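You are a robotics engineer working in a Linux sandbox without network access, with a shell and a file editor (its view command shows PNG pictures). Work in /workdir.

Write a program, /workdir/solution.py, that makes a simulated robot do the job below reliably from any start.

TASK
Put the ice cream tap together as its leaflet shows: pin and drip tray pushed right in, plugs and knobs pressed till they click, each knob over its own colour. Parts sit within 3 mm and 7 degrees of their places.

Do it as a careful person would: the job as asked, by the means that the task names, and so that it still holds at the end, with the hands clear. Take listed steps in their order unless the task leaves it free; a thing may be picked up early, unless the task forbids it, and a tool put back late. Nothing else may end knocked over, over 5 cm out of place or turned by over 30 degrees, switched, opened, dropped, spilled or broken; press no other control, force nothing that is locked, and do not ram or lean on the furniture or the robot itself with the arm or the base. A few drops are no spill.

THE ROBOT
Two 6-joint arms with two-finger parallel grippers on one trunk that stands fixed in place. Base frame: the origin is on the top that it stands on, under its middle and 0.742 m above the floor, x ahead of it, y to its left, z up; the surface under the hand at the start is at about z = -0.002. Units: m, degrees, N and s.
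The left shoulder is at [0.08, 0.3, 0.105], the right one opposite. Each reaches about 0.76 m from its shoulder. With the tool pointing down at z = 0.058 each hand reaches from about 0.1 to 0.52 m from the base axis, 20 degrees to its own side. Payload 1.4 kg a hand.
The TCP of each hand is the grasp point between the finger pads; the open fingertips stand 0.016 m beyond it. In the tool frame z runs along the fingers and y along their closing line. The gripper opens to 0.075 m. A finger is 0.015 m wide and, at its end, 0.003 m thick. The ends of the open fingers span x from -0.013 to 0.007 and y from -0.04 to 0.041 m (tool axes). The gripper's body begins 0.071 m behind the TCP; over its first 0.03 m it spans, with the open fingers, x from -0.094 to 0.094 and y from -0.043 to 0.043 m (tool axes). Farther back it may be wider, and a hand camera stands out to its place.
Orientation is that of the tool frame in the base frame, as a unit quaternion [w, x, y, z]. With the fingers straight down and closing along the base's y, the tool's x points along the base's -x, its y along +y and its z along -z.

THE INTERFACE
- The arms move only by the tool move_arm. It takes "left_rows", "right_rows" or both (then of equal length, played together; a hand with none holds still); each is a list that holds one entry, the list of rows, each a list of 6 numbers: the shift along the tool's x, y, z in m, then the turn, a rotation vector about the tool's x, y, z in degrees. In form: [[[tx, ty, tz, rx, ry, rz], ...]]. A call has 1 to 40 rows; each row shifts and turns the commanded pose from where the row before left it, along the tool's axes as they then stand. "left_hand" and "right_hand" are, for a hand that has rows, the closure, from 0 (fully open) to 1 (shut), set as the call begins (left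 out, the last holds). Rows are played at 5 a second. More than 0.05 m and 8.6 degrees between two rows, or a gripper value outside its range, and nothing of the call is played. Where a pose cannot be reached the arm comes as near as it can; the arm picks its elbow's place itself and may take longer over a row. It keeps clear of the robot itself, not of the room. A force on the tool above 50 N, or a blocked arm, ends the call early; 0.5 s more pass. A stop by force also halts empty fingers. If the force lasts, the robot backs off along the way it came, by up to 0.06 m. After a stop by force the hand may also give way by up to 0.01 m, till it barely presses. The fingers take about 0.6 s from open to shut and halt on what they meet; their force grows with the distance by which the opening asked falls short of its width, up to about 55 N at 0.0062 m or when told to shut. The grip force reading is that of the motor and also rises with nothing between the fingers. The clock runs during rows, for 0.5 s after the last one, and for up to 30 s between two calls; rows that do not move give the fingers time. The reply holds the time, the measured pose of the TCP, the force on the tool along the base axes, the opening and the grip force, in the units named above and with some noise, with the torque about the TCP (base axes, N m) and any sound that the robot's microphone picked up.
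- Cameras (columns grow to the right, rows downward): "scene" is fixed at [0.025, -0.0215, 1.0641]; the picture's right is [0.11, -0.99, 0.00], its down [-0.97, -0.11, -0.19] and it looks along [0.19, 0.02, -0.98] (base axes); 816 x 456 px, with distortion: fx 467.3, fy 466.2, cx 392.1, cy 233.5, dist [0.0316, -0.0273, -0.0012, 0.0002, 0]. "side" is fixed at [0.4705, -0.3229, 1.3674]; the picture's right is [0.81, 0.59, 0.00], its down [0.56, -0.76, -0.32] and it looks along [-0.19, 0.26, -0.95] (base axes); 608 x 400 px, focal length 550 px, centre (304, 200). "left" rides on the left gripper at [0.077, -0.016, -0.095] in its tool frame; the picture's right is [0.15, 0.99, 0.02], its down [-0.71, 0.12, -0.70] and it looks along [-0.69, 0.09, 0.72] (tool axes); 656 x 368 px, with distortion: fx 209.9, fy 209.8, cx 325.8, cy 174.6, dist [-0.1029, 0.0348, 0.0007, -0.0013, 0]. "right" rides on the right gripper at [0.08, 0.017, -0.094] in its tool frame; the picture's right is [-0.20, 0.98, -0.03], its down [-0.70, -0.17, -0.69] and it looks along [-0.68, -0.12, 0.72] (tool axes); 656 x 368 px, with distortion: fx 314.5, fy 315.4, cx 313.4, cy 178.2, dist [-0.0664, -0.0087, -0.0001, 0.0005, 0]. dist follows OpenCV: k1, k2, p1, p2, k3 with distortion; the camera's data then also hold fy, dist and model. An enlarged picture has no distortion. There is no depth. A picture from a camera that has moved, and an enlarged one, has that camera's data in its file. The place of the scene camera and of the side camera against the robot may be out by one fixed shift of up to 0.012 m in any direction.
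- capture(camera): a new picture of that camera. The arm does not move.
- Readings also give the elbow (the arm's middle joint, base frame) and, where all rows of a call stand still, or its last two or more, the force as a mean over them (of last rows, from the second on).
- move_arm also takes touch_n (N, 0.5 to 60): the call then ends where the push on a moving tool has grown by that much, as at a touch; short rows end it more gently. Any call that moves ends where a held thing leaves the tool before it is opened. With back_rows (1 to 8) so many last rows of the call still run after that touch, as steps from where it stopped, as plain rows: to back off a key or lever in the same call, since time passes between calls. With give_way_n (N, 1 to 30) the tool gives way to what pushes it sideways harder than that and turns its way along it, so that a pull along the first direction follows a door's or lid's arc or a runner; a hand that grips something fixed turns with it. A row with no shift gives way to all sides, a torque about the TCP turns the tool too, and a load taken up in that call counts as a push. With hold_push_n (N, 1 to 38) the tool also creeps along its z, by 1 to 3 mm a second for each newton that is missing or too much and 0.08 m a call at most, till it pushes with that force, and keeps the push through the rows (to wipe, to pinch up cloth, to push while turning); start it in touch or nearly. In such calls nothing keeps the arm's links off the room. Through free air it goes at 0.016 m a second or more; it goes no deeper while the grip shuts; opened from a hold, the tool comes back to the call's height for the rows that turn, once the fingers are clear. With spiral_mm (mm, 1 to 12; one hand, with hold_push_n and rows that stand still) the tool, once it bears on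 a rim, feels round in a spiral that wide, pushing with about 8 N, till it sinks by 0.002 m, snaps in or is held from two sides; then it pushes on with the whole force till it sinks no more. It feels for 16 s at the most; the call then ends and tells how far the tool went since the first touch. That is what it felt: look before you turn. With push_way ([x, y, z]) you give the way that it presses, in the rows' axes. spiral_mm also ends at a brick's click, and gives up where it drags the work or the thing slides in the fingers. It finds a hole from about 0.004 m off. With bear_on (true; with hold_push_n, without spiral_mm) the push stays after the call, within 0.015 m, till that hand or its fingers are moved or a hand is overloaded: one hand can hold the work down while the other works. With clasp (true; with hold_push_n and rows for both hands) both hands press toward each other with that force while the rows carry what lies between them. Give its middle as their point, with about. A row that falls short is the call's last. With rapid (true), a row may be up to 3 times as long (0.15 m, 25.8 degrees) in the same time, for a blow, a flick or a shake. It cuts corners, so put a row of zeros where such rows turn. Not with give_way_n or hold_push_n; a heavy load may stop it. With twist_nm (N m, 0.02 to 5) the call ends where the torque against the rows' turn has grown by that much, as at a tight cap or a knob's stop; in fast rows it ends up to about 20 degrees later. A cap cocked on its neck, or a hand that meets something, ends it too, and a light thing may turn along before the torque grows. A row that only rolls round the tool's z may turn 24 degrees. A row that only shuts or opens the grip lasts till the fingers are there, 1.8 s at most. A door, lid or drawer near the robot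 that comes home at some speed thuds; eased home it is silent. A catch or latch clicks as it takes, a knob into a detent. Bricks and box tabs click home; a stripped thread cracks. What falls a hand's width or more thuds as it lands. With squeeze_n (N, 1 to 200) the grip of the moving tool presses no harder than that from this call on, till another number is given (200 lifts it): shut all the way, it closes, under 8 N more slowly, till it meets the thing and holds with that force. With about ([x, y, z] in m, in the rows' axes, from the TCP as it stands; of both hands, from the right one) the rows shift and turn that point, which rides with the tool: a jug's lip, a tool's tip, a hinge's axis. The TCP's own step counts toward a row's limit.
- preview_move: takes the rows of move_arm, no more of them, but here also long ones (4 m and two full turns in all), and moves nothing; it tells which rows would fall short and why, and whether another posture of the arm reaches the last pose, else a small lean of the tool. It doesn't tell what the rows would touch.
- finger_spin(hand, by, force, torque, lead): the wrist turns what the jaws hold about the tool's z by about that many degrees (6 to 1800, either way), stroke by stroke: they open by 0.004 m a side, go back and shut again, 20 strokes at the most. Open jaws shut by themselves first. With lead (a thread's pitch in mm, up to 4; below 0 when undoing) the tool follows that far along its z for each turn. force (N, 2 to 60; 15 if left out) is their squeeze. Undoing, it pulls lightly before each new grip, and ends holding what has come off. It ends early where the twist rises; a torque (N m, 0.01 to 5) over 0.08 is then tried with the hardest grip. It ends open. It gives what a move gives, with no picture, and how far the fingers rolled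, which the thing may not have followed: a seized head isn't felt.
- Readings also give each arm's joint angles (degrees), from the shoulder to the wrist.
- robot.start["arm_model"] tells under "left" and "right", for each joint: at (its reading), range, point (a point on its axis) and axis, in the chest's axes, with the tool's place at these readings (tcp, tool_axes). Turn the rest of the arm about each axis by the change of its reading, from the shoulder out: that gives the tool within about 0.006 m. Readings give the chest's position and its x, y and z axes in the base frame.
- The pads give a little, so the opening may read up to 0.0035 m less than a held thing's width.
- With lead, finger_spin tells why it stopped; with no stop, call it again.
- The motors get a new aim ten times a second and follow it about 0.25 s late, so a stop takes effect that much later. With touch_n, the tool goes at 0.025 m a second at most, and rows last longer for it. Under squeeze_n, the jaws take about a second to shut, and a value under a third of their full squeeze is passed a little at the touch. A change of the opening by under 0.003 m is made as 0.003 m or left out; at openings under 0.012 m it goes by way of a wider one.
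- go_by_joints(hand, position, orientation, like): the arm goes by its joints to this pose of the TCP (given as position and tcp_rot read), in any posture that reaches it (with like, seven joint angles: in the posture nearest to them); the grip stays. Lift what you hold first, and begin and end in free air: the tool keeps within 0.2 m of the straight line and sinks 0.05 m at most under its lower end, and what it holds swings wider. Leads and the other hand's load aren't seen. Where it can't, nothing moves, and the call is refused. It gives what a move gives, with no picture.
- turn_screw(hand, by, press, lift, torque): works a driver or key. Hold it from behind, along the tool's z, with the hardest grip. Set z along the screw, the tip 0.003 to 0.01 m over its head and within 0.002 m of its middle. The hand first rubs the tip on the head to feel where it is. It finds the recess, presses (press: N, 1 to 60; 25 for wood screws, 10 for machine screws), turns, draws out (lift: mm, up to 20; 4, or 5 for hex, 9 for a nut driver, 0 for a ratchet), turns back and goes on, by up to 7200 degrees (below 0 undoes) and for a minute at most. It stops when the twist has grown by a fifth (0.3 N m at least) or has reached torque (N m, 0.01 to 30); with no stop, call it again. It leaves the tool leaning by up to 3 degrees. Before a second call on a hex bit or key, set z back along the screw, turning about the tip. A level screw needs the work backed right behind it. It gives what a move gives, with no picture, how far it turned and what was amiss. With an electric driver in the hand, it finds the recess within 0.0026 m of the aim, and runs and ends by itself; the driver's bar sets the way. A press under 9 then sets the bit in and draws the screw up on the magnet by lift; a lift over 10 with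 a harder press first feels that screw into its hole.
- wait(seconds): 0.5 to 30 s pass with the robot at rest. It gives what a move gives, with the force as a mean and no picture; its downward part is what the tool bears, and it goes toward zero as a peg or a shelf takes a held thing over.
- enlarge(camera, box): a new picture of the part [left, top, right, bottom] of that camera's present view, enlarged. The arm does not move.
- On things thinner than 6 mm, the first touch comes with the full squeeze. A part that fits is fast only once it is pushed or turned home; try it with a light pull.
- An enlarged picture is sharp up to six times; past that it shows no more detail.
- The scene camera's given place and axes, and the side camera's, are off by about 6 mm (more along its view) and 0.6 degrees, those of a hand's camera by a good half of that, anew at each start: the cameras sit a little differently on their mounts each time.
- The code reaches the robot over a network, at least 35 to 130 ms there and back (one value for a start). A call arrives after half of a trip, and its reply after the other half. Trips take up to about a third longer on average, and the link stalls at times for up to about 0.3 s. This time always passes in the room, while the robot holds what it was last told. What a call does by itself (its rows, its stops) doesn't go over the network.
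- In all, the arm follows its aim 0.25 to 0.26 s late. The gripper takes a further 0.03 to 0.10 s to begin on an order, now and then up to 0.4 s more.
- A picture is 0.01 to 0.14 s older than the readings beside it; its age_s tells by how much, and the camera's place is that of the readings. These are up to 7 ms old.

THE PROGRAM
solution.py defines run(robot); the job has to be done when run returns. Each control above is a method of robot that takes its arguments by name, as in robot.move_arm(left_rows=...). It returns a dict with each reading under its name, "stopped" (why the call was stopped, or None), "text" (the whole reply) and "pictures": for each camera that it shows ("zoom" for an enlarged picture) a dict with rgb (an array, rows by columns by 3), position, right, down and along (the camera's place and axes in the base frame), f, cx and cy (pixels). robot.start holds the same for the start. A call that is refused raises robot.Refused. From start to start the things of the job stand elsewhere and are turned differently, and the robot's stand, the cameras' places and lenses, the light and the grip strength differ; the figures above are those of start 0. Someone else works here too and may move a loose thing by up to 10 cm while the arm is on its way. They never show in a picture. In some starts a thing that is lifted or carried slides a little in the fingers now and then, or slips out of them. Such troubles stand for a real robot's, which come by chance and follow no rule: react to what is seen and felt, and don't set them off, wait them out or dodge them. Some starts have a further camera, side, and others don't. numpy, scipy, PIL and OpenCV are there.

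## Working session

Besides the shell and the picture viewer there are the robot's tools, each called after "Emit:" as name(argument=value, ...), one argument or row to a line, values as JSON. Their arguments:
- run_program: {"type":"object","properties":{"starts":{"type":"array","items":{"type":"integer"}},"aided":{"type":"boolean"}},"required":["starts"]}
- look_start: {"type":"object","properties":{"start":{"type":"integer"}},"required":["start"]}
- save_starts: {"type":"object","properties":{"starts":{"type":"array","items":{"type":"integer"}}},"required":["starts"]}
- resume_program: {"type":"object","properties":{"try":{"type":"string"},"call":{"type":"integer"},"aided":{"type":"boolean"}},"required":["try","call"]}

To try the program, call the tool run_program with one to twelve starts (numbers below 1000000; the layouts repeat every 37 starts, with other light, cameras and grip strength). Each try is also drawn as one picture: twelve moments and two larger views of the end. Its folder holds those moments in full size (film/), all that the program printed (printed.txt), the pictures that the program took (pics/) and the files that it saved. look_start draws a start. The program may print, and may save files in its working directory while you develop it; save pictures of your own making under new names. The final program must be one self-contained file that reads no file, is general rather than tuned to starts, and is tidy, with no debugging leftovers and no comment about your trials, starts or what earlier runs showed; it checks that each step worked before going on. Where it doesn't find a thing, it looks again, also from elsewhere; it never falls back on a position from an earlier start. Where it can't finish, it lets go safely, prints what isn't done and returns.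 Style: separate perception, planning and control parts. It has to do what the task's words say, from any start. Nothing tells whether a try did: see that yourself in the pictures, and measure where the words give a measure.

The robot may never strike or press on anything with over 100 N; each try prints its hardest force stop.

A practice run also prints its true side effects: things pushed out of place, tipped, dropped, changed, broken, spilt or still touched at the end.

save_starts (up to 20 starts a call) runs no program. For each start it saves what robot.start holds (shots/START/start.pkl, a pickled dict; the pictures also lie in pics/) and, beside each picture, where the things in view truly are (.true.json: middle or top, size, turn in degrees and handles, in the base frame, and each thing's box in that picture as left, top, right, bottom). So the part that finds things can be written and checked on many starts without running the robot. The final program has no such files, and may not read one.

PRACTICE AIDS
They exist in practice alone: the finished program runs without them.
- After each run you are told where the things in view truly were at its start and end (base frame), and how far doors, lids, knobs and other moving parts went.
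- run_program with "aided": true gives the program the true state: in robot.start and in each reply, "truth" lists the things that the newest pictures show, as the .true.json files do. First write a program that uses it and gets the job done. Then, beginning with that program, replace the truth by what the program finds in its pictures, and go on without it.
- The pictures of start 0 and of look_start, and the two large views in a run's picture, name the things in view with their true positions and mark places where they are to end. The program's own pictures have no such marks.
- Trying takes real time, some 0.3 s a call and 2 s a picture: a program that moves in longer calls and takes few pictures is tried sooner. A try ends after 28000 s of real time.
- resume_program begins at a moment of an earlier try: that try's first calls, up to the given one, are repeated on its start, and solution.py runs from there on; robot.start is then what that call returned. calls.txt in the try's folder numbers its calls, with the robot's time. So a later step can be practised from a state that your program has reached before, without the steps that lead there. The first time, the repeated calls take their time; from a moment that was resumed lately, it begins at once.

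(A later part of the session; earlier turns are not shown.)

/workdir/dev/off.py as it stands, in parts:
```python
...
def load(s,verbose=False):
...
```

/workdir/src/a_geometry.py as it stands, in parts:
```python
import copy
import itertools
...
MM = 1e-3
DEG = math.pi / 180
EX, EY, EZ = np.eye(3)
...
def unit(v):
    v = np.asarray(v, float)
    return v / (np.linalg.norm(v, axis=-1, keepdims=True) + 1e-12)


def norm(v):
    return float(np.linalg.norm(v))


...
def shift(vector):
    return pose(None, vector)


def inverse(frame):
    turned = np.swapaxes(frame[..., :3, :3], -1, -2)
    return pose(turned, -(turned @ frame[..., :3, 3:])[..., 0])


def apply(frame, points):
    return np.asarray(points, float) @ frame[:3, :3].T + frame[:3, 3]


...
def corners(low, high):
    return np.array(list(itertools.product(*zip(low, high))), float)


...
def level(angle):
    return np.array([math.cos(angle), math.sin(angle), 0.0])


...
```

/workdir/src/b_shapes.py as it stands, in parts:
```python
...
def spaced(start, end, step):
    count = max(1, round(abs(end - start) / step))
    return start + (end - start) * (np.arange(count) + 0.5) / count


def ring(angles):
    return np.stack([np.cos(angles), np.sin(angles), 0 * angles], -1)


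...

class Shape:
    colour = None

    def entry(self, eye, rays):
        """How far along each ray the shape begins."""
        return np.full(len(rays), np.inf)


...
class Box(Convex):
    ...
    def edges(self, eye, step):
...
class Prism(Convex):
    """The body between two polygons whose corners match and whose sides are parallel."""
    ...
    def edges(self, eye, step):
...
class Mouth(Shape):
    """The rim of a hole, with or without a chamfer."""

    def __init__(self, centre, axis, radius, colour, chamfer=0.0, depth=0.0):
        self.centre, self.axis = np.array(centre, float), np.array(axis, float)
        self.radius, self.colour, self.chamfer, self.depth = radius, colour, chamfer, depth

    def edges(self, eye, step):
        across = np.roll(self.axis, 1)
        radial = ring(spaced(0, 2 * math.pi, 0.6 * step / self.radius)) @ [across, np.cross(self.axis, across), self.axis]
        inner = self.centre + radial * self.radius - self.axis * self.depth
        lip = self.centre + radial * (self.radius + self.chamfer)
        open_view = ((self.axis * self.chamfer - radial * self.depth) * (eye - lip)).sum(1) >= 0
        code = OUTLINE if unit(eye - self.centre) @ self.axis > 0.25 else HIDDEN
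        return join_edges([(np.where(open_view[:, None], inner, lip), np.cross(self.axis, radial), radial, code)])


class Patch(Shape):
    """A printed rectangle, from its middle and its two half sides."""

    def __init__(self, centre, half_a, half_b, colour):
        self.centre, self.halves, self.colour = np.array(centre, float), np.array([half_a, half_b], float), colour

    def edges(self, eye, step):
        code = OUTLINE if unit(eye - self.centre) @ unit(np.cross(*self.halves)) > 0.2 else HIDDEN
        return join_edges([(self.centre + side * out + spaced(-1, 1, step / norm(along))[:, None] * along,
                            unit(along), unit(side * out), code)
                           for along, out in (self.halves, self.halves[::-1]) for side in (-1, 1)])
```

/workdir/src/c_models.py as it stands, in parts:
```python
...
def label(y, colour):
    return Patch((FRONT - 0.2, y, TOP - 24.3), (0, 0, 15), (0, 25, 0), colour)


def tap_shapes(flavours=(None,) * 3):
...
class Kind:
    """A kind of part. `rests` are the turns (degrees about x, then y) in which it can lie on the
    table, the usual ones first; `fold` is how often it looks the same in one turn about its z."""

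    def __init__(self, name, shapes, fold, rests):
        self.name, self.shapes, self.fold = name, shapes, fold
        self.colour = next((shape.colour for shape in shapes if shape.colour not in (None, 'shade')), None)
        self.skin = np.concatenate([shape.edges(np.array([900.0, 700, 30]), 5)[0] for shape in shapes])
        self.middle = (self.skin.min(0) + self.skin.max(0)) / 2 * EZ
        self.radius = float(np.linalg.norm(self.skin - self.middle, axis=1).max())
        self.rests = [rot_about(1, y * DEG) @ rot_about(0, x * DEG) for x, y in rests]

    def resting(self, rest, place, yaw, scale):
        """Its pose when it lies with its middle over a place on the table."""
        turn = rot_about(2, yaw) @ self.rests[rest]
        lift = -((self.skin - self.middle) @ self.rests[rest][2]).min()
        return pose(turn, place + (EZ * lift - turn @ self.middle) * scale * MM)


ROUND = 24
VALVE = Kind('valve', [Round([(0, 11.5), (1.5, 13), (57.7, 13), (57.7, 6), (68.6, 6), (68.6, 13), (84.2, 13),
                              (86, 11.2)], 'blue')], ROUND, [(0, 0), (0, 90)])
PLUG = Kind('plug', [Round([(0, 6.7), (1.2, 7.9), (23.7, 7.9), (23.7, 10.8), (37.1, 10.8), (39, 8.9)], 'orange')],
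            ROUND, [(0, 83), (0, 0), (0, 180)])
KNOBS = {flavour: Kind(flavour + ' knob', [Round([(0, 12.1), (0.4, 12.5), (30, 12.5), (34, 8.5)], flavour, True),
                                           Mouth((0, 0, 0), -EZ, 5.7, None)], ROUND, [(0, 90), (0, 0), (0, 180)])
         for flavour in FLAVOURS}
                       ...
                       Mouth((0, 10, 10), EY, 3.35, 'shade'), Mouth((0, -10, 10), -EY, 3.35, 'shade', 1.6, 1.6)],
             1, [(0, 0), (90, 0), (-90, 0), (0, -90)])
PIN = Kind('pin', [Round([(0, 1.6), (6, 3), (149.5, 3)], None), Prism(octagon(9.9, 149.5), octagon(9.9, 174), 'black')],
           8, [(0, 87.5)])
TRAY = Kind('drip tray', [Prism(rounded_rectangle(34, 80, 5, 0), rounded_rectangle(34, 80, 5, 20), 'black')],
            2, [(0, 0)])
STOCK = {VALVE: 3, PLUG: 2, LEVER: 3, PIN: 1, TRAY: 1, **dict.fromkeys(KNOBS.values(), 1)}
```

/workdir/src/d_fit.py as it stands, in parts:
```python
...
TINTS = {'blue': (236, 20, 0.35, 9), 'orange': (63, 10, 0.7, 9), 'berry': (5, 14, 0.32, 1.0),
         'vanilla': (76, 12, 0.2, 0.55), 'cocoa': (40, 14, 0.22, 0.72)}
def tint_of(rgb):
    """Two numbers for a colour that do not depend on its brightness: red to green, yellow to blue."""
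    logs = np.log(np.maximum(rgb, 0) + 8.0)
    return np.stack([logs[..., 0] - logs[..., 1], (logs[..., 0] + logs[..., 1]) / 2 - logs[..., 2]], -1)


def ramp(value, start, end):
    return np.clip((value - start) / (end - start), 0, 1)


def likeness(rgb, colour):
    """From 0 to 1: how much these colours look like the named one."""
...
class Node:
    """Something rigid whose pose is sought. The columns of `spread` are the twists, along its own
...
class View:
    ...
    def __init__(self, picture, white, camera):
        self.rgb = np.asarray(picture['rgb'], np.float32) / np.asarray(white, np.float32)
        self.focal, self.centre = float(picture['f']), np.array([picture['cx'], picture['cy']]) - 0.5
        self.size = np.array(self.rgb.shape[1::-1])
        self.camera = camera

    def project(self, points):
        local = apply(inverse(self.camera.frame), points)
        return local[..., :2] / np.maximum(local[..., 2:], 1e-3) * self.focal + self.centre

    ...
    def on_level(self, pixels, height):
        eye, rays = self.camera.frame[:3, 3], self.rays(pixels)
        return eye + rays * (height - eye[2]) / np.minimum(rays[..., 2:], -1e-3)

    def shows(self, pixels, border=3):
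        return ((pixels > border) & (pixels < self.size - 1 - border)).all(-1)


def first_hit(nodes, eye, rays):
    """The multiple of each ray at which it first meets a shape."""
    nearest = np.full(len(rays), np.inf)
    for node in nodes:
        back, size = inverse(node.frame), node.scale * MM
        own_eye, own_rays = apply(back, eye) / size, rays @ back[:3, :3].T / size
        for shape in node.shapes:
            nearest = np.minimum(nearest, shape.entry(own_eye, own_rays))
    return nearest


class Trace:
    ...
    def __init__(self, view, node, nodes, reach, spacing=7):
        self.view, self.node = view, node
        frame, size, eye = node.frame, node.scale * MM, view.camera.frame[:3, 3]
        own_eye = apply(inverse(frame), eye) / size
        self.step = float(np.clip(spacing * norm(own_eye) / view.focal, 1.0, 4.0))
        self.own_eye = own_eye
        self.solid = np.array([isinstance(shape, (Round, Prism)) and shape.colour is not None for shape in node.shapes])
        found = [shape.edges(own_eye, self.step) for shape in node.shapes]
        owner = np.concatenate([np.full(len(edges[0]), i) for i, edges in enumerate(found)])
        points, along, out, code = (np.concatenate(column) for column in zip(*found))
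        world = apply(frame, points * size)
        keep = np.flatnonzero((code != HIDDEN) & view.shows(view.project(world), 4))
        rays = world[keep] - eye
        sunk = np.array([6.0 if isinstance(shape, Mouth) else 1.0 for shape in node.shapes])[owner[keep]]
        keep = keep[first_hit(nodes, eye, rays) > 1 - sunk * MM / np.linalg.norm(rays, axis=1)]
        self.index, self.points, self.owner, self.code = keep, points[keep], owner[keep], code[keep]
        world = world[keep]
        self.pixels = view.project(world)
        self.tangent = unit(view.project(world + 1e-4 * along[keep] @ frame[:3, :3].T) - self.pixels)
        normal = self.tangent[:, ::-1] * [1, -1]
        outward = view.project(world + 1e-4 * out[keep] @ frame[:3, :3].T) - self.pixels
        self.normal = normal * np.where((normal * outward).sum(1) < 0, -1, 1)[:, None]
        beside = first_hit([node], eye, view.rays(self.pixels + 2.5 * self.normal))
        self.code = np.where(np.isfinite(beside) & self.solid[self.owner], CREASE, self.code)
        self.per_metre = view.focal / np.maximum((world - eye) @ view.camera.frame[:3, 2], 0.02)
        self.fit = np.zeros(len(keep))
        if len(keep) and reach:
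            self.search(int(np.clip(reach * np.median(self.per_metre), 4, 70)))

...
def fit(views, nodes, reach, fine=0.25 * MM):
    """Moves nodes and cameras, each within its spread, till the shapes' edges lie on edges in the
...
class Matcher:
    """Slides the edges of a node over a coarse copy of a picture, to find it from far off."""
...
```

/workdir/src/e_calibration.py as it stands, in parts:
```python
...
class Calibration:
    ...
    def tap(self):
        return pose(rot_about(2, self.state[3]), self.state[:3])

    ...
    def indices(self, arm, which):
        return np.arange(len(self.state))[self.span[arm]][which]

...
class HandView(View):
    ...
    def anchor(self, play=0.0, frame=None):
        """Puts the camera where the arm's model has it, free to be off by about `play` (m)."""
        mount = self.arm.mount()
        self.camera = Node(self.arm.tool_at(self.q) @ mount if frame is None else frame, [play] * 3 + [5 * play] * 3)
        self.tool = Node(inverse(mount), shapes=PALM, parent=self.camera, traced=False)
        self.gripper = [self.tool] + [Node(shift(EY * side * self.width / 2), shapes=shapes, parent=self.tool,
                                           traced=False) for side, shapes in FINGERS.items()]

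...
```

View /workdir/tmp/m.png

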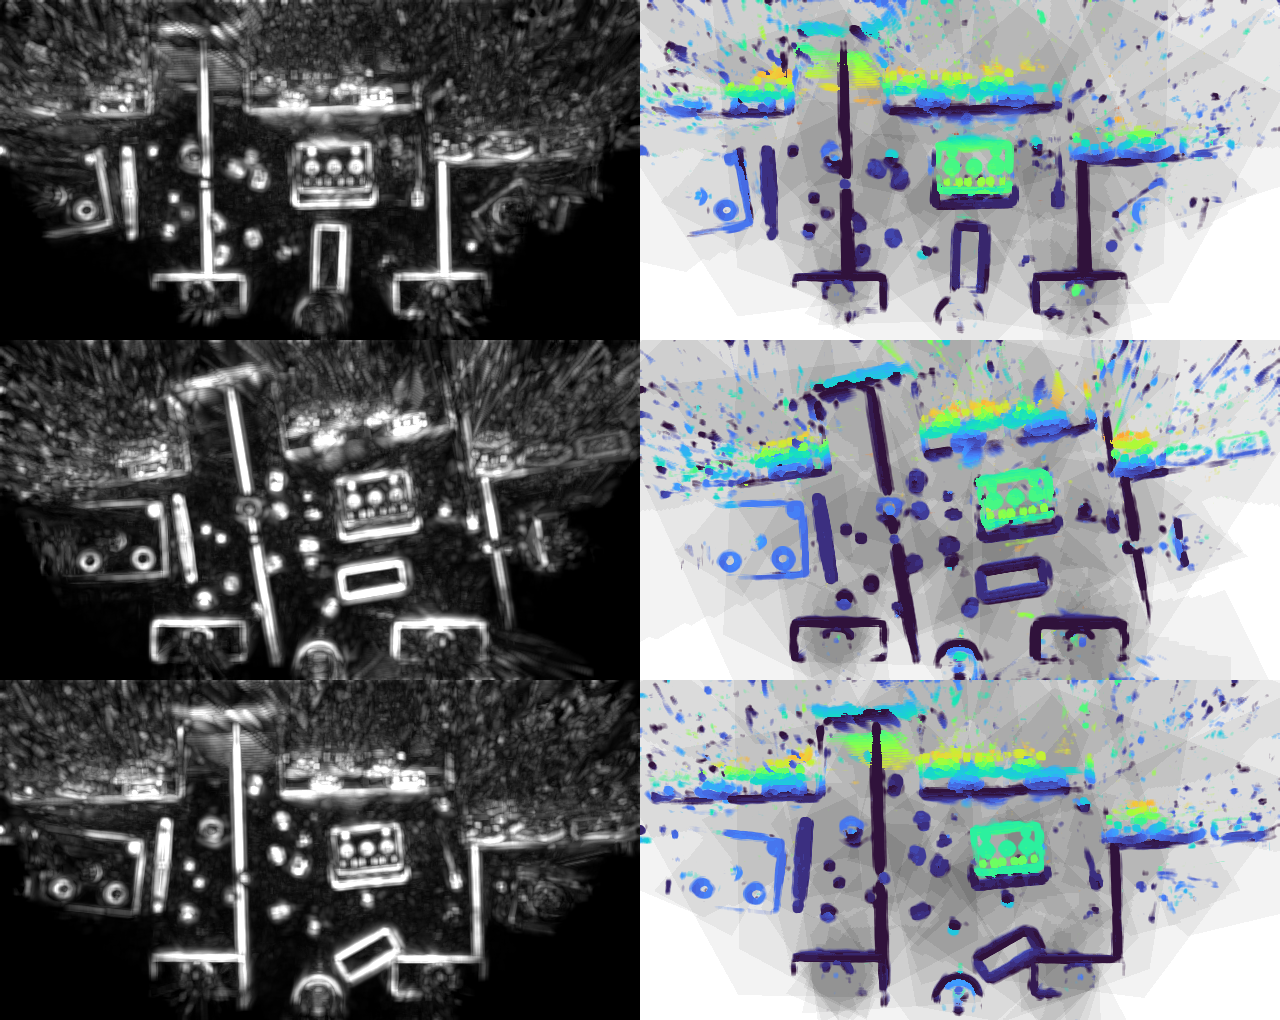

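```bash
cd /workdir && cat > src/f_table.py <<'EOF'
from e_calibration import *

# ======================================================================================
# Perception: a map of the table, and the parts on it
# ======================================================================================

CELL, MAP_CORNER, MAP_SHAPE = 2.5 * MM, np.array([-0.2, -0.9]), (420, 720)


def cell_of(points):
    cells = np.clip(np.round((points[..., :2] - MAP_CORNER) / CELL).astype(int), 0, np.array(MAP_SHAPE) - 1)
    return cells[..., 0], cells[..., 1]


def place_of(cells, height):
    flat = MAP_CORNER + CELL * np.asarray(cells, float)
    return np.concatenate([flat, np.full(flat.shape[:-1] + (1,), height)], -1)


def disc(radius):
    steps = np.arange(-int(radius), int(radius) + 1)
    return (np.hypot(steps[:, None], steps) <= radius).astype(np.uint8)


def footprint(points, margin=0.0):
    mask = np.zeros(MAP_SHAPE, np.uint8)
    hull = cv2.convexHull(np.round((points[:, 1::-1] - MAP_CORNER[::-1]) / CELL * 16).astype(np.int32))
    cv2.fillConvexPoly(mask, hull, 1, shift=4)
    return cv2.dilate(mask, disc(margin / CELL)) > 0


def from_above(view, image, height):
    """An image with the view's outline, laid on the map at that height."""
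    back, zoom = inverse(view.camera.frame), np.array(image.shape[1::-1]) / view.size
    lens = np.diag([*(view.focal * zoom), 1])
    lens[:2, 2] = (view.centre + 0.5) * zoom - 0.5
    plane = np.column_stack([back[:3, 1] * CELL, back[:3, 0] * CELL, apply(back, [*MAP_CORNER, height])])
    return cv2.warpPerspective(image, lens @ plane, MAP_SHAPE[::-1], flags=cv2.WARP_INVERSE_MAP | cv2.INTER_NEAREST)


class Part:
    """A part of the tap: on the table, in a hand or in its seat."""

    def __init__(self, kind, frame, rest=0, support=1.0):
        self.kind, self.frame, self.rest, self.support = kind, frame, rest, support
        self.seat, self.in_hand, self.failures = None, None, []

    def skin(self, scale):
        return apply(self.frame, self.kind.skin * scale * MM)

    def middle(self, scale):
        return apply(self.frame, self.kind.middle * scale * MM)


class Overview:
    """What a set of views says about each place on the table."""

    def __init__(self, views, tap, table):
        self.views, self.tap, self.table = views, tap, table
        self.clear, self.plain, self.small = [], [], []
        for view in views:
            self.sort_pixels(view)
        self.seen = self.count(self.clear, 0)
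        votes = self.count(self.plain, 0)
        bare = ndimage.binary_opening((votes >= 2) & (votes >= 0.22 * self.seen), disc(1.5))
        labels, _ = ndimage.label(bare)
        self.bare = bare & (np.bincount(labels.ravel())[labels] * CELL ** 2 > 0.07 ** 2)

    def sort_pixels(self, view):
        """Notes, at half size, which pixels look past gripper and tap, and which of them show plain grey."""
        small = cv2.resize(view.rgb, None, fx=0.5, fy=0.5, interpolation=cv2.INTER_AREA)
        coarse = np.moveaxis(np.mgrid[2:view.size[1]:4, 2:view.size[0]:4], 0, -1)[..., ::-1]
        rays = view.rays(coarse).reshape(-1, 3)
        clear = np.isinf(first_hit(view.gripper + [self.tap], view.camera.frame[:3, 3], rays)) & (rays[:, 2] < -0.35)
        clear = cv2.resize(clear.reshape(coarse.shape[:2]).astype(np.uint8), small.shape[1::-1])
        clear = cv2.erode(clear, disc(2.5))
        logs = cv2.GaussianBlur(np.log(small + 20), (0, 0), 0.6)
        slope = np.hypot(cv2.Sobel(logs, -1, 1, 0), cv2.Sobel(logs, -1, 0, 1)).max(2) / 8
        grey = small.mean(2)
        plain = (slope < 0.028) & (np.linalg.norm(tint_of(np.exp(logs) - 20), axis=2) < 0.13) & (
            grey > 0.4 * np.percentile(grey, 70))
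        self.small.append(small)
        self.clear.append(clear)
        self.plain.append(cv2.morphologyEx(plain.astype(np.uint8), cv2.MORPH_OPEN, disc(3.2)) * clear)

    def count(self, images, height):
        return sum(from_above(view, image, self.table + height) for view, image in zip(self.views, images))

    def heights(self):
        """How high things can be: no higher than the lowest line of sight over them to bare table."""
        tables, bare = [], self.bare.astype(np.uint8)
        for view, plain in zip(self.views, self.plain):
            pixels = np.moveaxis(np.indices(plain.shape), 0, -1)[..., ::-1] * 2 + 0.5
            tables.append(cv2.dilate(plain * bare[cell_of(view.on_level(pixels, self.table))], disc(1)))
        heights = np.full(MAP_SHAPE, 0.28, np.float32)
        for height in np.arange(0.2, -0.001, -0.005):
            heights[self.count(tables, height) >= 2] = max(height, 0)
        return heights

    def share(self, test, heights):
        """The share of views in which each place passes a test, at the worst of these heights."""
        images = [(test(small, plain) * clear).astype(np.float32)
                  for small, plain, clear in zip(self.small, self.plain, self.clear)]
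        return np.min([self.count(images, z) / (self.count(self.clear, z) + 0.7) for z in heights], 0)

    def leads(self, kind):
        """Places where a part of this kind may lie, the likeliest first."""
        if kind.colour in TINTS:
            share = self.share(lambda small, plain: likeness(small, kind.colour), [0.012])
        elif kind.colour == 'black':
            share = self.share(lambda small, plain: ramp(small.max(2) / np.percentile(small, 70), 0.6, 0.4), [0.01])
        else:
            share = self.share(lambda small, plain: (1 - plain) * ramp(np.linalg.norm(tint_of(small), axis=2), 0.3, 0.15),
                               [0.004, 0.018])
        share = share.astype(np.float32)
        inner, outer = (20, 70) if kind is TRAY else (5, 25)
        peak = cv2.GaussianBlur(share, (0, 0), inner * MM / CELL) - cv2.GaussianBlur(share, (0, 0), outer * MM / CELL)
        near_bare = ndimage.distance_transform_edt(~self.bare) * CELL < outer * MM + 0.015
        cells = np.argwhere((peak == cv2.dilate(peak, disc(7))) & (peak > 0.15) & near_bare)
        return place_of(cells[np.argsort(-peak[tuple(cells.T)])], self.table)


def resting_spread(frame, slide, turn, sink=1.0 * MM, tilt=0.5 * DEG):
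    """The spread of a part that may slide and turn on the table."""
    return np.kron(np.eye(2), frame[:3, :3].T) @ np.diag([slide, slide, sink, tilt, tilt, turn])


def open_views(views, point, radius, blockers):
    """The views that show most of a ball, the sharpest first."""
    points, rated = point + np.vstack([ring(np.arange(8) * math.pi / 4), 0 * EZ]) * radius, []
    for view in views:
        eye = view.camera.frame[:3, 3]
        shown = view.shows(view.project(points)) & (first_hit(view.gripper + blockers, eye, points - eye) > 1)
        if shown.mean() > 0.6:
            rated.append((shown.mean() ** 3 * view.focal / norm(point - eye), view))
    return [view for _, view in sorted(rated, key=lambda pair: -pair[0])]


def match_part(kind, views, place, radius, scale, blockers, rests):
    """The part of this kind that best explains the views near a place on the table."""
    middle = kind.resting(0, place, 0, scale) @ shift(kind.middle * scale * MM)
    matchers = [Matcher(view, middle[:3, 3], radius, 1.3 * kind.radius * MM, 1.2 * MM) for view in views]
    guesses = []
    for rest in rests:
        upright = abs(kind.rests[rest][2, 2]) > 0.9
        turn = 2 * math.pi / (kind.fold if upright else 1)
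        for yaw in spaced(0, turn, min(15 * DEG, 6 / kind.radius)):
            node = Node(kind.resting(rest, place, yaw, scale), shapes=kind.shapes, scale=scale)
            found = [matcher.best([node], [node] + matcher.view.gripper + blockers) for matcher in matchers]
            guesses.append((sum(score for score, _ in found), rest, node.frame, found))
    best = None
    for _, rest, frame, found in sorted(guesses, key=lambda guess: -guess[0])[:4]:
        centre = apply(frame, kind.middle * scale * MM)
        view, (_, move) = max(zip(views, found), key=lambda pair: pair[1][0])
        frame = shift(view.on_level(view.project(centre + move), centre[2]) - centre) @ frame
        part = refine_part(Part(kind, frame, rest), views, scale, blockers, 3 * MM)
        if best is None or part.support > best.support:
            best = part
    return best


def refine_part(part, views, scale, blockers, reach):
    node = Node(part.frame, resting_spread(part.frame, 10 * MM, 20 * DEG), part.kind.shapes, scale)
    for view in views:
        view.anchor(0.8 * MM if len(views) > 1 else 0.0)
    fit(views, [node] + blockers, reach, 0.4 * MM)
    for view in views:
        view.anchor()
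    return Part(part.kind, node.frame, part.rest, node.support)


def find_parts(overview, kind, wanted, scale, known, rests):
    """Up to `wanted` parts of a kind that are not among the known ones."""
    found = []
    for place in overview.leads(kind)[:wanted + 9]:
        if any(footprint(part.skin(scale), 4 * MM)[cell_of(place)] for part in known + found):
            continue
        views = open_views(overview.views, place + 0.012 * EZ, min(kind.radius, 40) * MM, [overview.tap])[:3]
        if len(views) >= 2:
            part = match_part(kind, views, place, (12 + 0.15 * kind.radius) * MM, scale, [overview.tap], rests)
            found += [part] * (part.support > 0.3)
        if sum(part.support > 0.55 for part in found) >= wanted:
            break
    return sorted(found, key=lambda part: -part.support)
EOF
python3 - <<'EOF'
s=open('/workdir/src/d_fit.py').read()
s=s.replace("        self.camera = camera\n","        self.camera, self.gripper = camera, []\n")
s=s.replace("keep[first_hit(nodes, eye, rays) >","keep[first_hit(nodes + view.gripper, eye, rays) >")
s=s.replace('''        for shape in node.shapes:
            nearest = np.minimum(nearest, shape.entry(own_eye, own_rays))
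''','''        if not hasattr(node, 'ball'):
            node.ball = ball_around(tuple(node.shapes))
        centre, radius = node.ball
        near = np.flatnonzero((np.cross(unit(own_rays), centre - own_eye) ** 2).sum(1) < radius ** 2)
        if len(near):
            own_rays = own_rays[near]
            nearest[near] = np.min([nearest[near]] + [s.entry(own_eye, own_rays) for s in node.shapes if s.solid], 0)
''').replace('''        if not hasattr(node, 'ball'):
            node.ball = ball_around(tuple(node.shapes))
        centre, radius = node.ball
''','''        centre, radius = ball_around(tuple(node.shapes))
''')
s=s.replace('''def first_hit(''','''@functools.lru_cache(maxsize=64)
def ball_around(shapes):
    points = skin_of(shapes)
    centre = (points.min(0) + points.max(0)) / 2
    return centre, np.linalg.norm(points - centre, axis=1).max() + 4


def first_hit(''')
open('/workdir/src/d_fit.py','w').write(s)
s=open('/workdir/src/b_shapes.py').read()
s=s.replace('''class Shape:
    colour = None

    def entry(self, eye, rays):
        """How far along each ray the shape begins."""
        return np.full(len(rays), np.inf)
''','''def skin_of(shapes):
    """Points on all edges of these shapes."""
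    return np.concatenate([shape.edges(np.array([900.0, 700, 30]), 5)[0] for shape in shapes])


class Shape:
    """A solid shape also has `entry`, which tells how far along each ray it begins."""
    colour, solid = None, True
''')
s=s.replace('''    """The rim of a hole, with or without a chamfer."""
''','''    """The rim of a hole, with or without a chamfer."""
    solid = False
''').replace('''its two half sides."""
''','''its two half sides."""
    solid = False
''')
open('/workdir/src/b_shapes.py','w').write(s)
s=open('/workdir/src/c_models.py').read()
s=s.replace("np.concatenate([shape.edges(np.array([900.0, 700, 30]), 5)[0] for shape in shapes])","skin_of(shapes)")
s=s.replace('''    def __init__(self, name, shapes, fold, rests):''','''    def __init__(self, name, shapes, middle, fold, rests):''')
s=s.replace("self.middle = (self.skin.min(0) + self.skin.max(0)) / 2 * EZ","self.middle = middle * EZ")
s=s.replace('''A kind of part. `rests` are the turns (degrees about x, then y) in which it can lie on the
    table, the usual ones first; `fold` is how often it looks the same in one turn about its z."""''','''A kind of part. `middle` is the height of its bulk; `fold` is how often it looks the same in one
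    turn about its z; `rests` are the turns (degrees about x, then y) in which it can lie on the table."""''')
s=s.replace("'blue')], ROUND","'blue')], 43, ROUND").replace("            ROUND, [(0, 83)","            21, ROUND, [(0, 83)").replace("None)], ROUND, [(0, 90), (0, 0), (0, 180)])","None)],\n                       17, ROUND, [(0, 90), (0, 0), (0, 180)])").replace("             1, [(0, 0), (90","             12, 1, [(0, 0), (90").replace("           8, [(0, 87.5)]","           162, 8, [(0, 87.5)]").replace("            2, [(0, 0)])","            10, 2, [(0, 0)])")
open('/workdir/src/c_models.py','w').write(s)
s=open('/workdir/src/f_table.py').read()
s=s.replace("[node] + matcher.view.gripper + blockers","[node] + blockers")
open('/workdir/src/f_table.py','w').write(s)
EOF
sed -i 's/^import copy/import copy\nimport functools/' src/a_geometry.py
cat > tmp/sw.py <<'EOF'
import sys;sys.path.insert(0,'/workdir/dev')
from off import *
from f_table import *
out=[]
for s in sys.argv[1:]:
    st,arms,cal,views=pickle.load(open(f'tmp/sv{s}.pkl','rb'))
    for v in views: v.rgb=v.rgb.astype(np.float32)
    t=time.time();o=Overview(views,Node(cal.tap,shapes=tap_shapes(),scale=cal.scale,traced=False),cal.state[2]);H=o.heights();print(time.time()-t)
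    im=cv2.applyColorMap((H/.28*255).astype(np.uint8),cv2.COLORMAP_TURBO);im[H<.002]=220
    out.append(im[::-1,::-1][30:360,60:660])
cv2.imwrite('tmp/m.png',np.vstack([np.hstack(out[i:i+2]) for i in range(0,len(out),2)]))
EOF
export OMP_NUM_THREADS=1; python3 tmp/sw.py 2 3 5 14 17 19
```

```text
0.8136692047119141
0.7995684146881104
0.7908005714416504
0.7638530731201172
0.7513089179992676
0.6991221904754639
```

View /workdir/tmp/m.png

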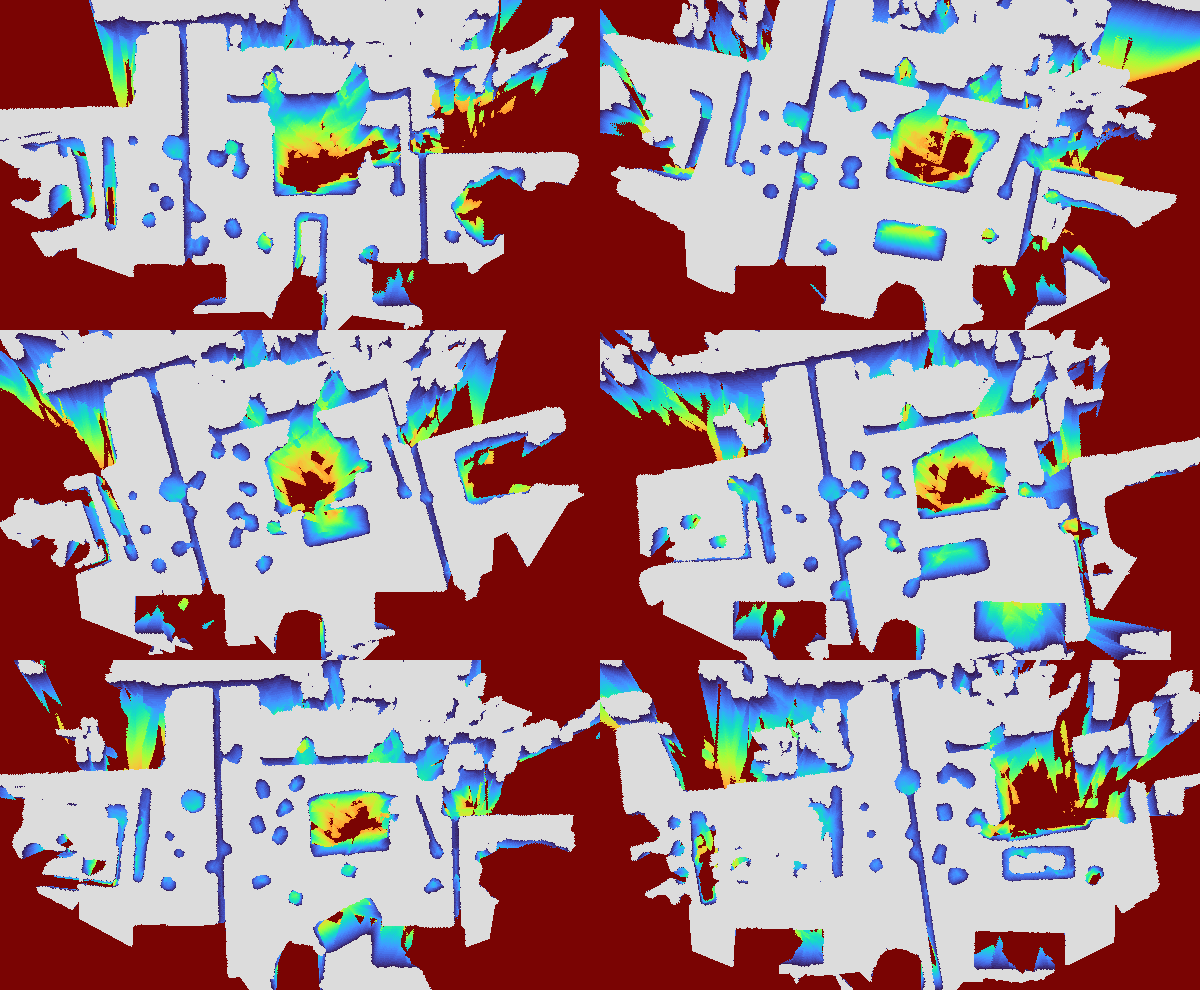

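```bash
cd /workdir && python3 - <<'EOF'
s=open('src/f_table.py').read()
a=s.index('class Overview:');b=s.index('    def share(self')
s=s[:a]+'''def find_boards(points, table):
    """The leaning boards (leaflets) among points in space: the lower and upper corners of each."""
    boards = []
    headings, slopes = np.meshgrid(np.arange(-60, 61, 1.5) * DEG, np.arange(56, 76, 2.5) * DEG)
    normals = (ring(headings) - EZ / np.tan(slopes)[..., None]).reshape(-1, 3)
    points = points - table * EZ
    for _ in range(7):
        high = points[points[:, 2] > 0.02]
        votes = np.array([np.bincount(np.clip(high @ n / 0.004, 0, 249).astype(int), minlength=250) for n in normals])
        best, offset = np.unravel_index(ndimage.uniform_filter1d(votes * 1.0, 3).argmax(), votes.shape)
        back, slope, offset = level(headings.flat[best]), math.tan(slopes.flat[best]), (offset + 0.5) * 0.004
        along, behind = np.cross(EZ, back), points @ normals[best] - offset
        strips = np.round(points @ along / 0.005).astype(int) + 300
        counts = np.bincount(strips[np.abs(behind) < 0.008], minlength=600)
        runs, _ = ndimage.label(ndimage.binary_closing(ndimage.binary_opening(counts >= 5, [1] * 3), [1] * 10))
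        run = np.flatnonzero(runs == np.bincount(runs, counts * (runs > 0)).argmax())
        within = (strips >= run[0] - 3) & (strips <= run[-1] + 3)
        on_it = points[within & (np.abs(behind) < 0.008), 2]
        if runs.any() and (on_it > 0.06).sum() > 60 and ((on_it > 0.02) & (on_it < 0.06)).sum() > 60 and len(run) > 24:
            boards.append(np.array([[back * (offset + z / slope) + along * (strip - 300) * 0.005 + EZ * (table + z)
                                     for strip in (run[0] - 1, run[-1] + 1)] for z in (0, 0.28)]))
            points = points[~within | (behind < -0.02)]
        else:
            points = points[~within | (np.abs(behind) > 0.008)]
    return boards


class Overview:
    """What a set of views says about each place on the table."""

    def __init__(self, views, tap, table):
        self.views, self.table, self.blockers = views, table, [tap]
        self.small = [cv2.resize(view.rgb, None, fx=0.5, fy=0.5, interpolation=cv2.INTER_AREA) for view in views]
        self.clear = [self.unblocked(view, small) for view, small in zip(views, self.small)]
        self.agreement, self.surface = self.sweep()
        cells = np.argwhere((self.agreement > 0.22) & ~footprint(apply(tap.frame, skin_of(tap.shapes) * MM), 0.03))
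        self.boards = find_boards(place_of(cells, table) + EZ * self.surface[tuple(cells.T)][:, None], table)
        for board in self.boards:
            face = np.vstack([board[0], board[1, ::-1]]) / MM
            self.blockers.append(Node(np.eye(4), shapes=[Prism(face, face - 5 * EZ, None)], traced=False))
        self.clear = [self.unblocked(view, small) for view, small in zip(views, self.small)]
        self.plain = [self.plain_grey(small) * clear for small, clear in zip(self.small, self.clear)]
        self.seen, votes = self.count(self.clear, 0), self.count(self.plain, 0)
        bare = ndimage.binary_opening((votes >= 1) & (votes >= 0.26 * self.seen), disc(1.5))
        labels, _ = ndimage.label(bare)
        self.bare = bare & (np.bincount(labels.ravel())[labels] * CELL ** 2 > 0.07 ** 2)

    def unblocked(self, view, small):
        coarse = np.moveaxis(np.mgrid[2:view.size[1]:4, 2:view.size[0]:4], 0, -1)[..., ::-1]
        rays = view.rays(coarse).reshape(-1, 3)
        clear = np.isinf(first_hit(view.gripper + self.blockers, view.camera.frame[:3, 3], rays)) & (rays[:, 2] < -0.3)
        return cv2.erode(cv2.resize(clear.reshape(coarse.shape[:2]).astype(np.uint8), small.shape[1::-1]), disc(3.2))

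    @staticmethod
    def plain_grey(small):
        smooth, grey = cv2.GaussianBlur(small, (0, 0), 0.6), small.mean(2)
        slope = np.hypot(*(cv2.Sobel(np.log(smooth + 20), -1, k, 1 - k) for k in (0, 1))).max(2) / 8
        plain = (slope < 0.028) & (np.linalg.norm(tint_of(smooth), axis=2) < 0.15) & (grey > 0.4 * np.percentile(grey, 70))
        return cv2.morphologyEx(plain.astype(np.uint8), cv2.MORPH_OPEN, disc(3.2))

    def count(self, images, height):
        return sum(from_above(view, image, self.table + height) for view, image in zip(self.views, images))

    def sweep(self):
        """For each place, how well the views' fine detail agrees at the best height, and that height."""
        details = []
        for small, clear in zip(self.small, self.clear):
            logs = np.log(small + 30)
            detail = cv2.GaussianBlur(logs, (0, 0), 0.7) - cv2.GaussianBlur(logs, (0, 0), 2.25)
            detail /= np.sqrt(cv2.GaussianBlur((detail ** 2).sum(2), (0, 0), 2.5) + 0.03 ** 2)[..., None]
            details.append(np.dstack([detail * clear[..., None], clear]).astype(np.float32))
        best, surface = np.zeros((2,) + MAP_SHAPE, np.float32)
        for height in np.arange(0, 0.22, 0.004):
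            total, squares = np.zeros((2,) + MAP_SHAPE + (4,), np.float32)
            for view, detail in zip(self.views, details):
                laid = from_above(view, detail, self.table + height)
                total += laid
                cv2.accumulateSquare(laid, squares)
            pairs = total * total - squares
            score = cv2.blur(cv2.transform(pairs, np.float32([[1, 1, 1, 0]])) / (pairs[..., 3] + 6), (7, 7))
            surface[score > best] = height
            best = np.maximum(best, score)
        return best, surface

    def heights(self, explained):
        """How high the things may be that are not explained: each no higher than the lowest line of
        sight over it to bare table. Also the places that are not bare."""
        tables, bare = [], self.bare.astype(np.uint8)
        for view, plain in zip(self.views, self.plain):
            pixels = np.moveaxis(np.indices(plain.shape), 0, -1)[..., ::-1] * 2 + 0.5
            tables.append(cv2.dilate(plain * bare[cell_of(view.on_level(pixels, self.table))], disc(1)))
        clutter = ndimage.binary_opening(~self.bare & ~explained & (self.seen >= 2), disc(2.3))
        heights = np.full(MAP_SHAPE, 0.12, np.float32)
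        for height in np.arange(0.115, 0, -0.005):
            heights[self.count(tables, height) >= 1] = height
        breadth = cv2.dilate(ndimage.distance_transform_edt(clutter).astype(np.float32) * CELL, disc(10))
        heights = np.maximum(np.minimum(heights, 3.5 * breadth - 0.015), self.surface * (self.agreement > 0.4))
        heights = cv2.medianBlur((heights * clutter * (heights > 0.021)).astype(np.float32), 5)
        for board in self.boards:
            cells = np.argwhere(footprint(board.reshape(4, 3), 5 * MM))
            rise = (board[1, 0] - board[0, 0]) * [1, 1, 0]
            heights[tuple(cells.T)] = 0.02 + 0.28 * (place_of(cells, 0) - board[0, 0]) @ rise / (rise @ rise)
        return heights, ~(self.bare | explained)

'''+s[b:]
s=s.replace("[overview.tap]","overview.blockers")
open('src/f_table.py','w').write(s)
EOF
cat >> dev/off.py <<'EOF'
def truth(s):
    T={}
    for f in glob.glob(f'/workdir/shots/{s}/pics/*.true.json'):
        j=json.load(open(f))
        for t in (j['things'] if isinstance(j,dict) else j): T[t['name'],tuple(t['centre'])]=t
    return list(T.values())
EOF
cat > tmp/sw.py <<'EOF'
import sys;sys.path.insert(0,'/workdir/dev')
from off import *
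from f_table import *
out=[]
for s in sys.argv[1:]:
    st,arms,cal,views=pickle.load(open(f'tmp/sv{s}.pkl','rb'));T=truth(s)
    for v in views: v.rgb=v.rgb.astype(np.float32)
    t=time.time();o=Overview(views,Node(cal.tap,shapes=tap_shapes(),scale=cal.scale,traced=False),cal.state[2]);parts=[]
    print(s,len(o.boards),end=' ')
    for kind in (TRAY,VALVE,PLUG,*KNOBS.values(),PIN,LEVER):
        F=find_parts(o,kind,STOCK[kind],cal.scale,parts,range(len(kind.rests)) if kind is not LEVER else [0]);parts+=F[:STOCK[kind]];print('|',kind.name[:5],end=' ')
        for p in F[:STOCK[kind]+1]:
            c=apply(p.frame,(kind.skin.min(0)+kind.skin.max(0))/2*MM*cal.scale);e=min((c-t['centre'] for t in T if kind.name.split()[-1] in t['name']),key=norm)
            print(f'{p.support:.2f}'[1:]+f':{norm(e[:2])*1e3:.0f}/{e[2]*1e3:.0f}',end=' ')
    ex=footprint(apply(cal.tap,corners((-95,-100,0),(60,100,1))*MM*cal.scale),.015)
    for p in parts: ex|=footprint(p.skin(cal.scale),.012)
    H,_=o.heights(ex);print(round(time.time()-t))
    im=cv2.applyColorMap(np.clip(H/.28*255,0,255).astype(np.uint8),cv2.COLORMAP_TURBO);im[H<.002]=220;im[(H<.002)&~o.bare]=180;im[ex]=255
    out.append(im[::-1,::-1][30:360,60:660])
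cv2.imwrite('tmp/m.png',np.vstack([np.hstack(out[i:i+2]) for i in range(0,len(out),2)]))
EOF
export OMP_NUM_THREADS=1; rm tmp/m.png; python3 tmp/sw.py 2 3 5 9 14 16 17 19
```

```text
2 0 | drip  .61:10/-5 .39:330/-4 | valve .76:12/-3 .76:6/-3 .68:9/-3 | plug .77:7/-4 .74:6/-4 | vanil .59:6/-4 | berry .70:9/-4 | cocoa .76:8/-4 | pin .55:11/-4 | lever .47:6/-4 .32:211/16 .30:218/-4 17
3 1 | drip  .75:4/0 | valve .80:5/2 .75:4/2 .75:5/2 | plug .83:6/1 .77:6/1 | vanil .76:5/1 | berry .72:6/1 | cocoa .88:5/1 | pin .56:7/1 | lever .67:4/2 .59:5/2 17
5 0 | drip  .57:14/-3 .35:308/-2 | valve .78:12/-2 .65:14/-2 .60:15/-2 | plug .75:10/-2 .75:11/-2 | vanil .55:11/-2 | berry .60:12/-2 | cocoa .80:12/-2 | pin .55:17/-2 | lever .52:10/-2 .49:11/-2 .47:11/-2 .34:436/17 25
9 0 | drip  .75:5/-2 .33:313/-1 | valve .81:9/-0 .79:14/-0 .73:20/-0 | plug .68:15/-2 .66:14/-2 | vanil .48:13/-1 | berry .66:11/-0 | cocoa .75:16/-1 | pin .54:13/-1 .30:125/-1 | lever .60:9/-0 .46:10/-0 .32:232/19 .31:19/19 24
14 0 | drip  .74:13/-2 | valve .83:11/-1 .78:14/-0 .77:12/-1 | plug .85:10/-1 .83:11/-1 | vanil .60:9/-0 | berry .74:13/-0 | cocoa .84:9/-0 | pin .59:12/-0 .39:702/0 | lever .56:10/-0 .54:11/-0 .51:10/-0 .38:231/19 19
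16 0 | drip  .73:7/-4 | valve .88:6/-3 .81:7/-3 .80:7/-3 | plug .74:6/-3 .73:6/-3 | vanil .63:6/-3 | berry .76:7/-2 | cocoa .71:5/-3 | pin .55:5/-3 .35:140/-3 | lever .48:6/-2 .43:7/-2 26
17 0 | drip  .69:1/-0 .41:219/1 | valve .85:2/1 .83:3/0 .73:2/1 | plug .78:5/1 .75:3/1 | vanil .49:4/1 | berry .64:5/1 | cocoa .79:4/1 | pin .52:5/1 .51:283/1 | lever .56:5/1 .55:1/1 .49:4/1 .33:267/19 26
19 0 | drip  .46:19/-4 .40:646/-3 | valve .80:9/-3 .77:15/-3 .55:12/-3 | plug .83:6/-3 .79:9/-3 | vanil .53:6/-3 | berry .70:7/-3 | cocoa .76:9/-3 | pin .54:19/-3 .53:303/-3 | lever .60:15/-2 .50:8/-2 .37:207/18 .31:26/-2 35
```

View /workdir/tmp/m.png

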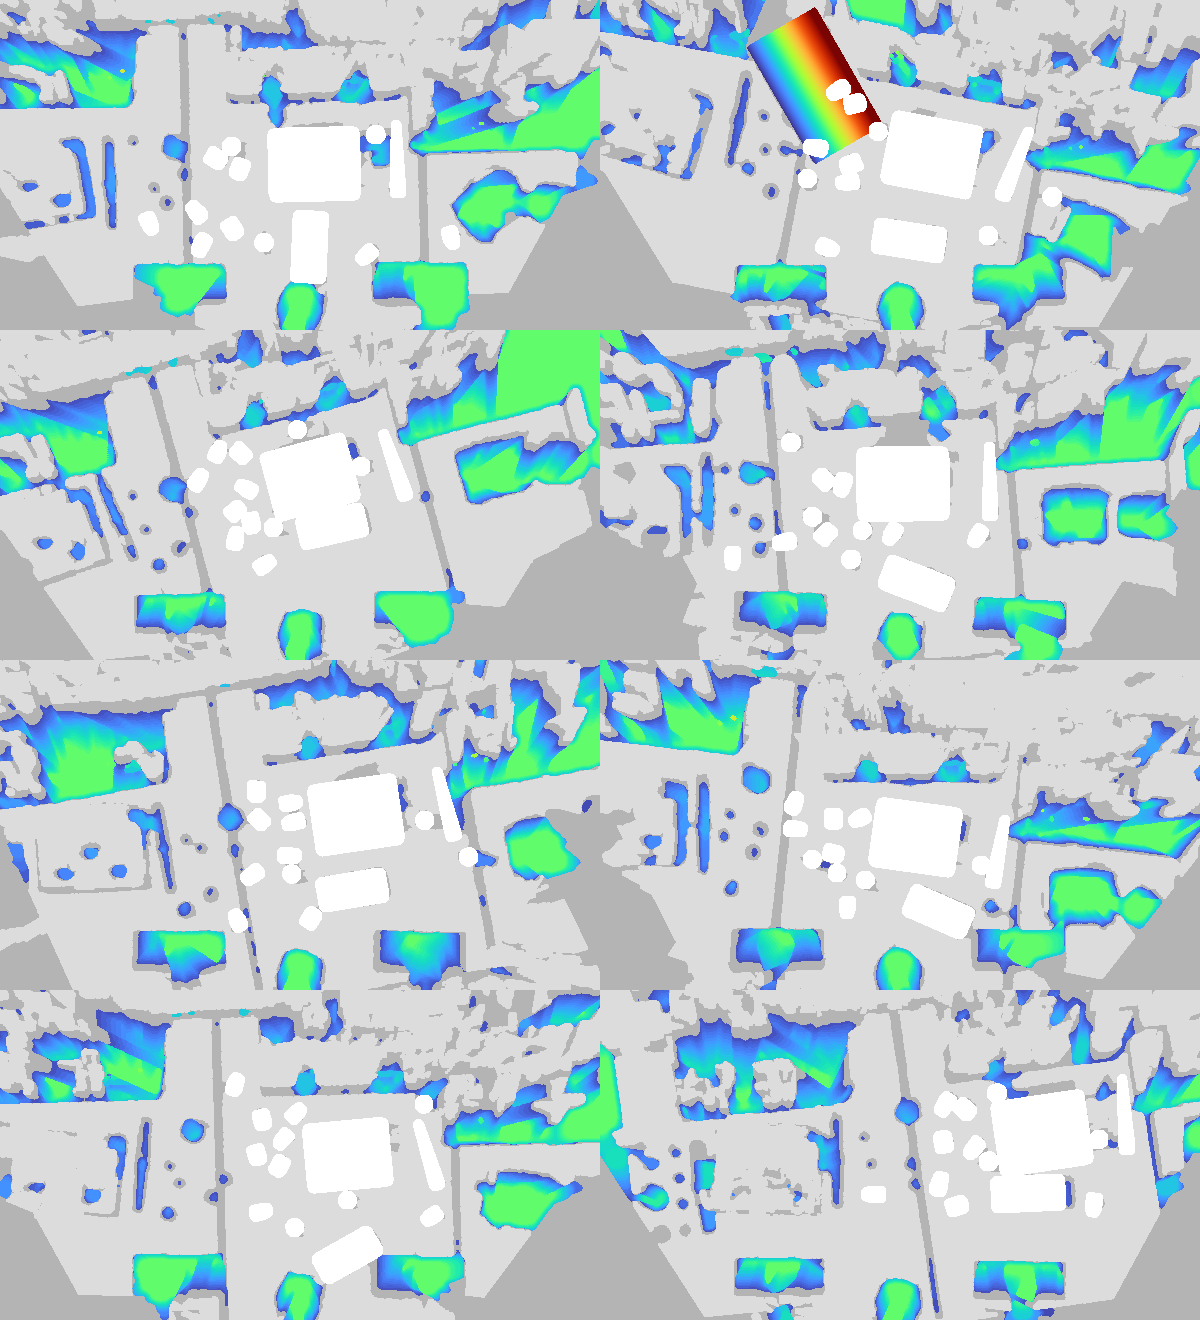

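```bash
cd /workdir && python3 - <<'EOF'
s=open('src/f_table.py').read()
s=s.replace("        best, offset = np.unravel_index(","        votes[:, [0, -1]] = 0\n        best, offset = np.unravel_index(")
open('src/f_table.py','w').write(s)
s=open('tmp/sw.py').read()
s=s.replace("for kind in (TRAY,VALVE,PLUG,*KNOBS.values(),PIN,LEVER):","for kind in ():").replace("out.append(im[::-1,::-1][30:360,60:660])","out.append(cv2.resize(im[::-1,::-1][20:260,60:660],None,fx=.6,fy=.6))").replace("i:i+2]) for i in range(0,len(out),2)","i:i+3]) for i in range(0,len(out),3)")
open('tmp/sw2.py','w').write(s)
EOF
export OMP_NUM_THREADS=1; rm tmp/m.png; python3 tmp/sw2.py 0 2 3 5 9 14 16 17 19 | tr '\n' ';'
```

```text
0 2 2;2 3 2;3 3 2;5 3 2;9 4 2;14 3 2;16 3 2;17 3 2;19 3 2;
```

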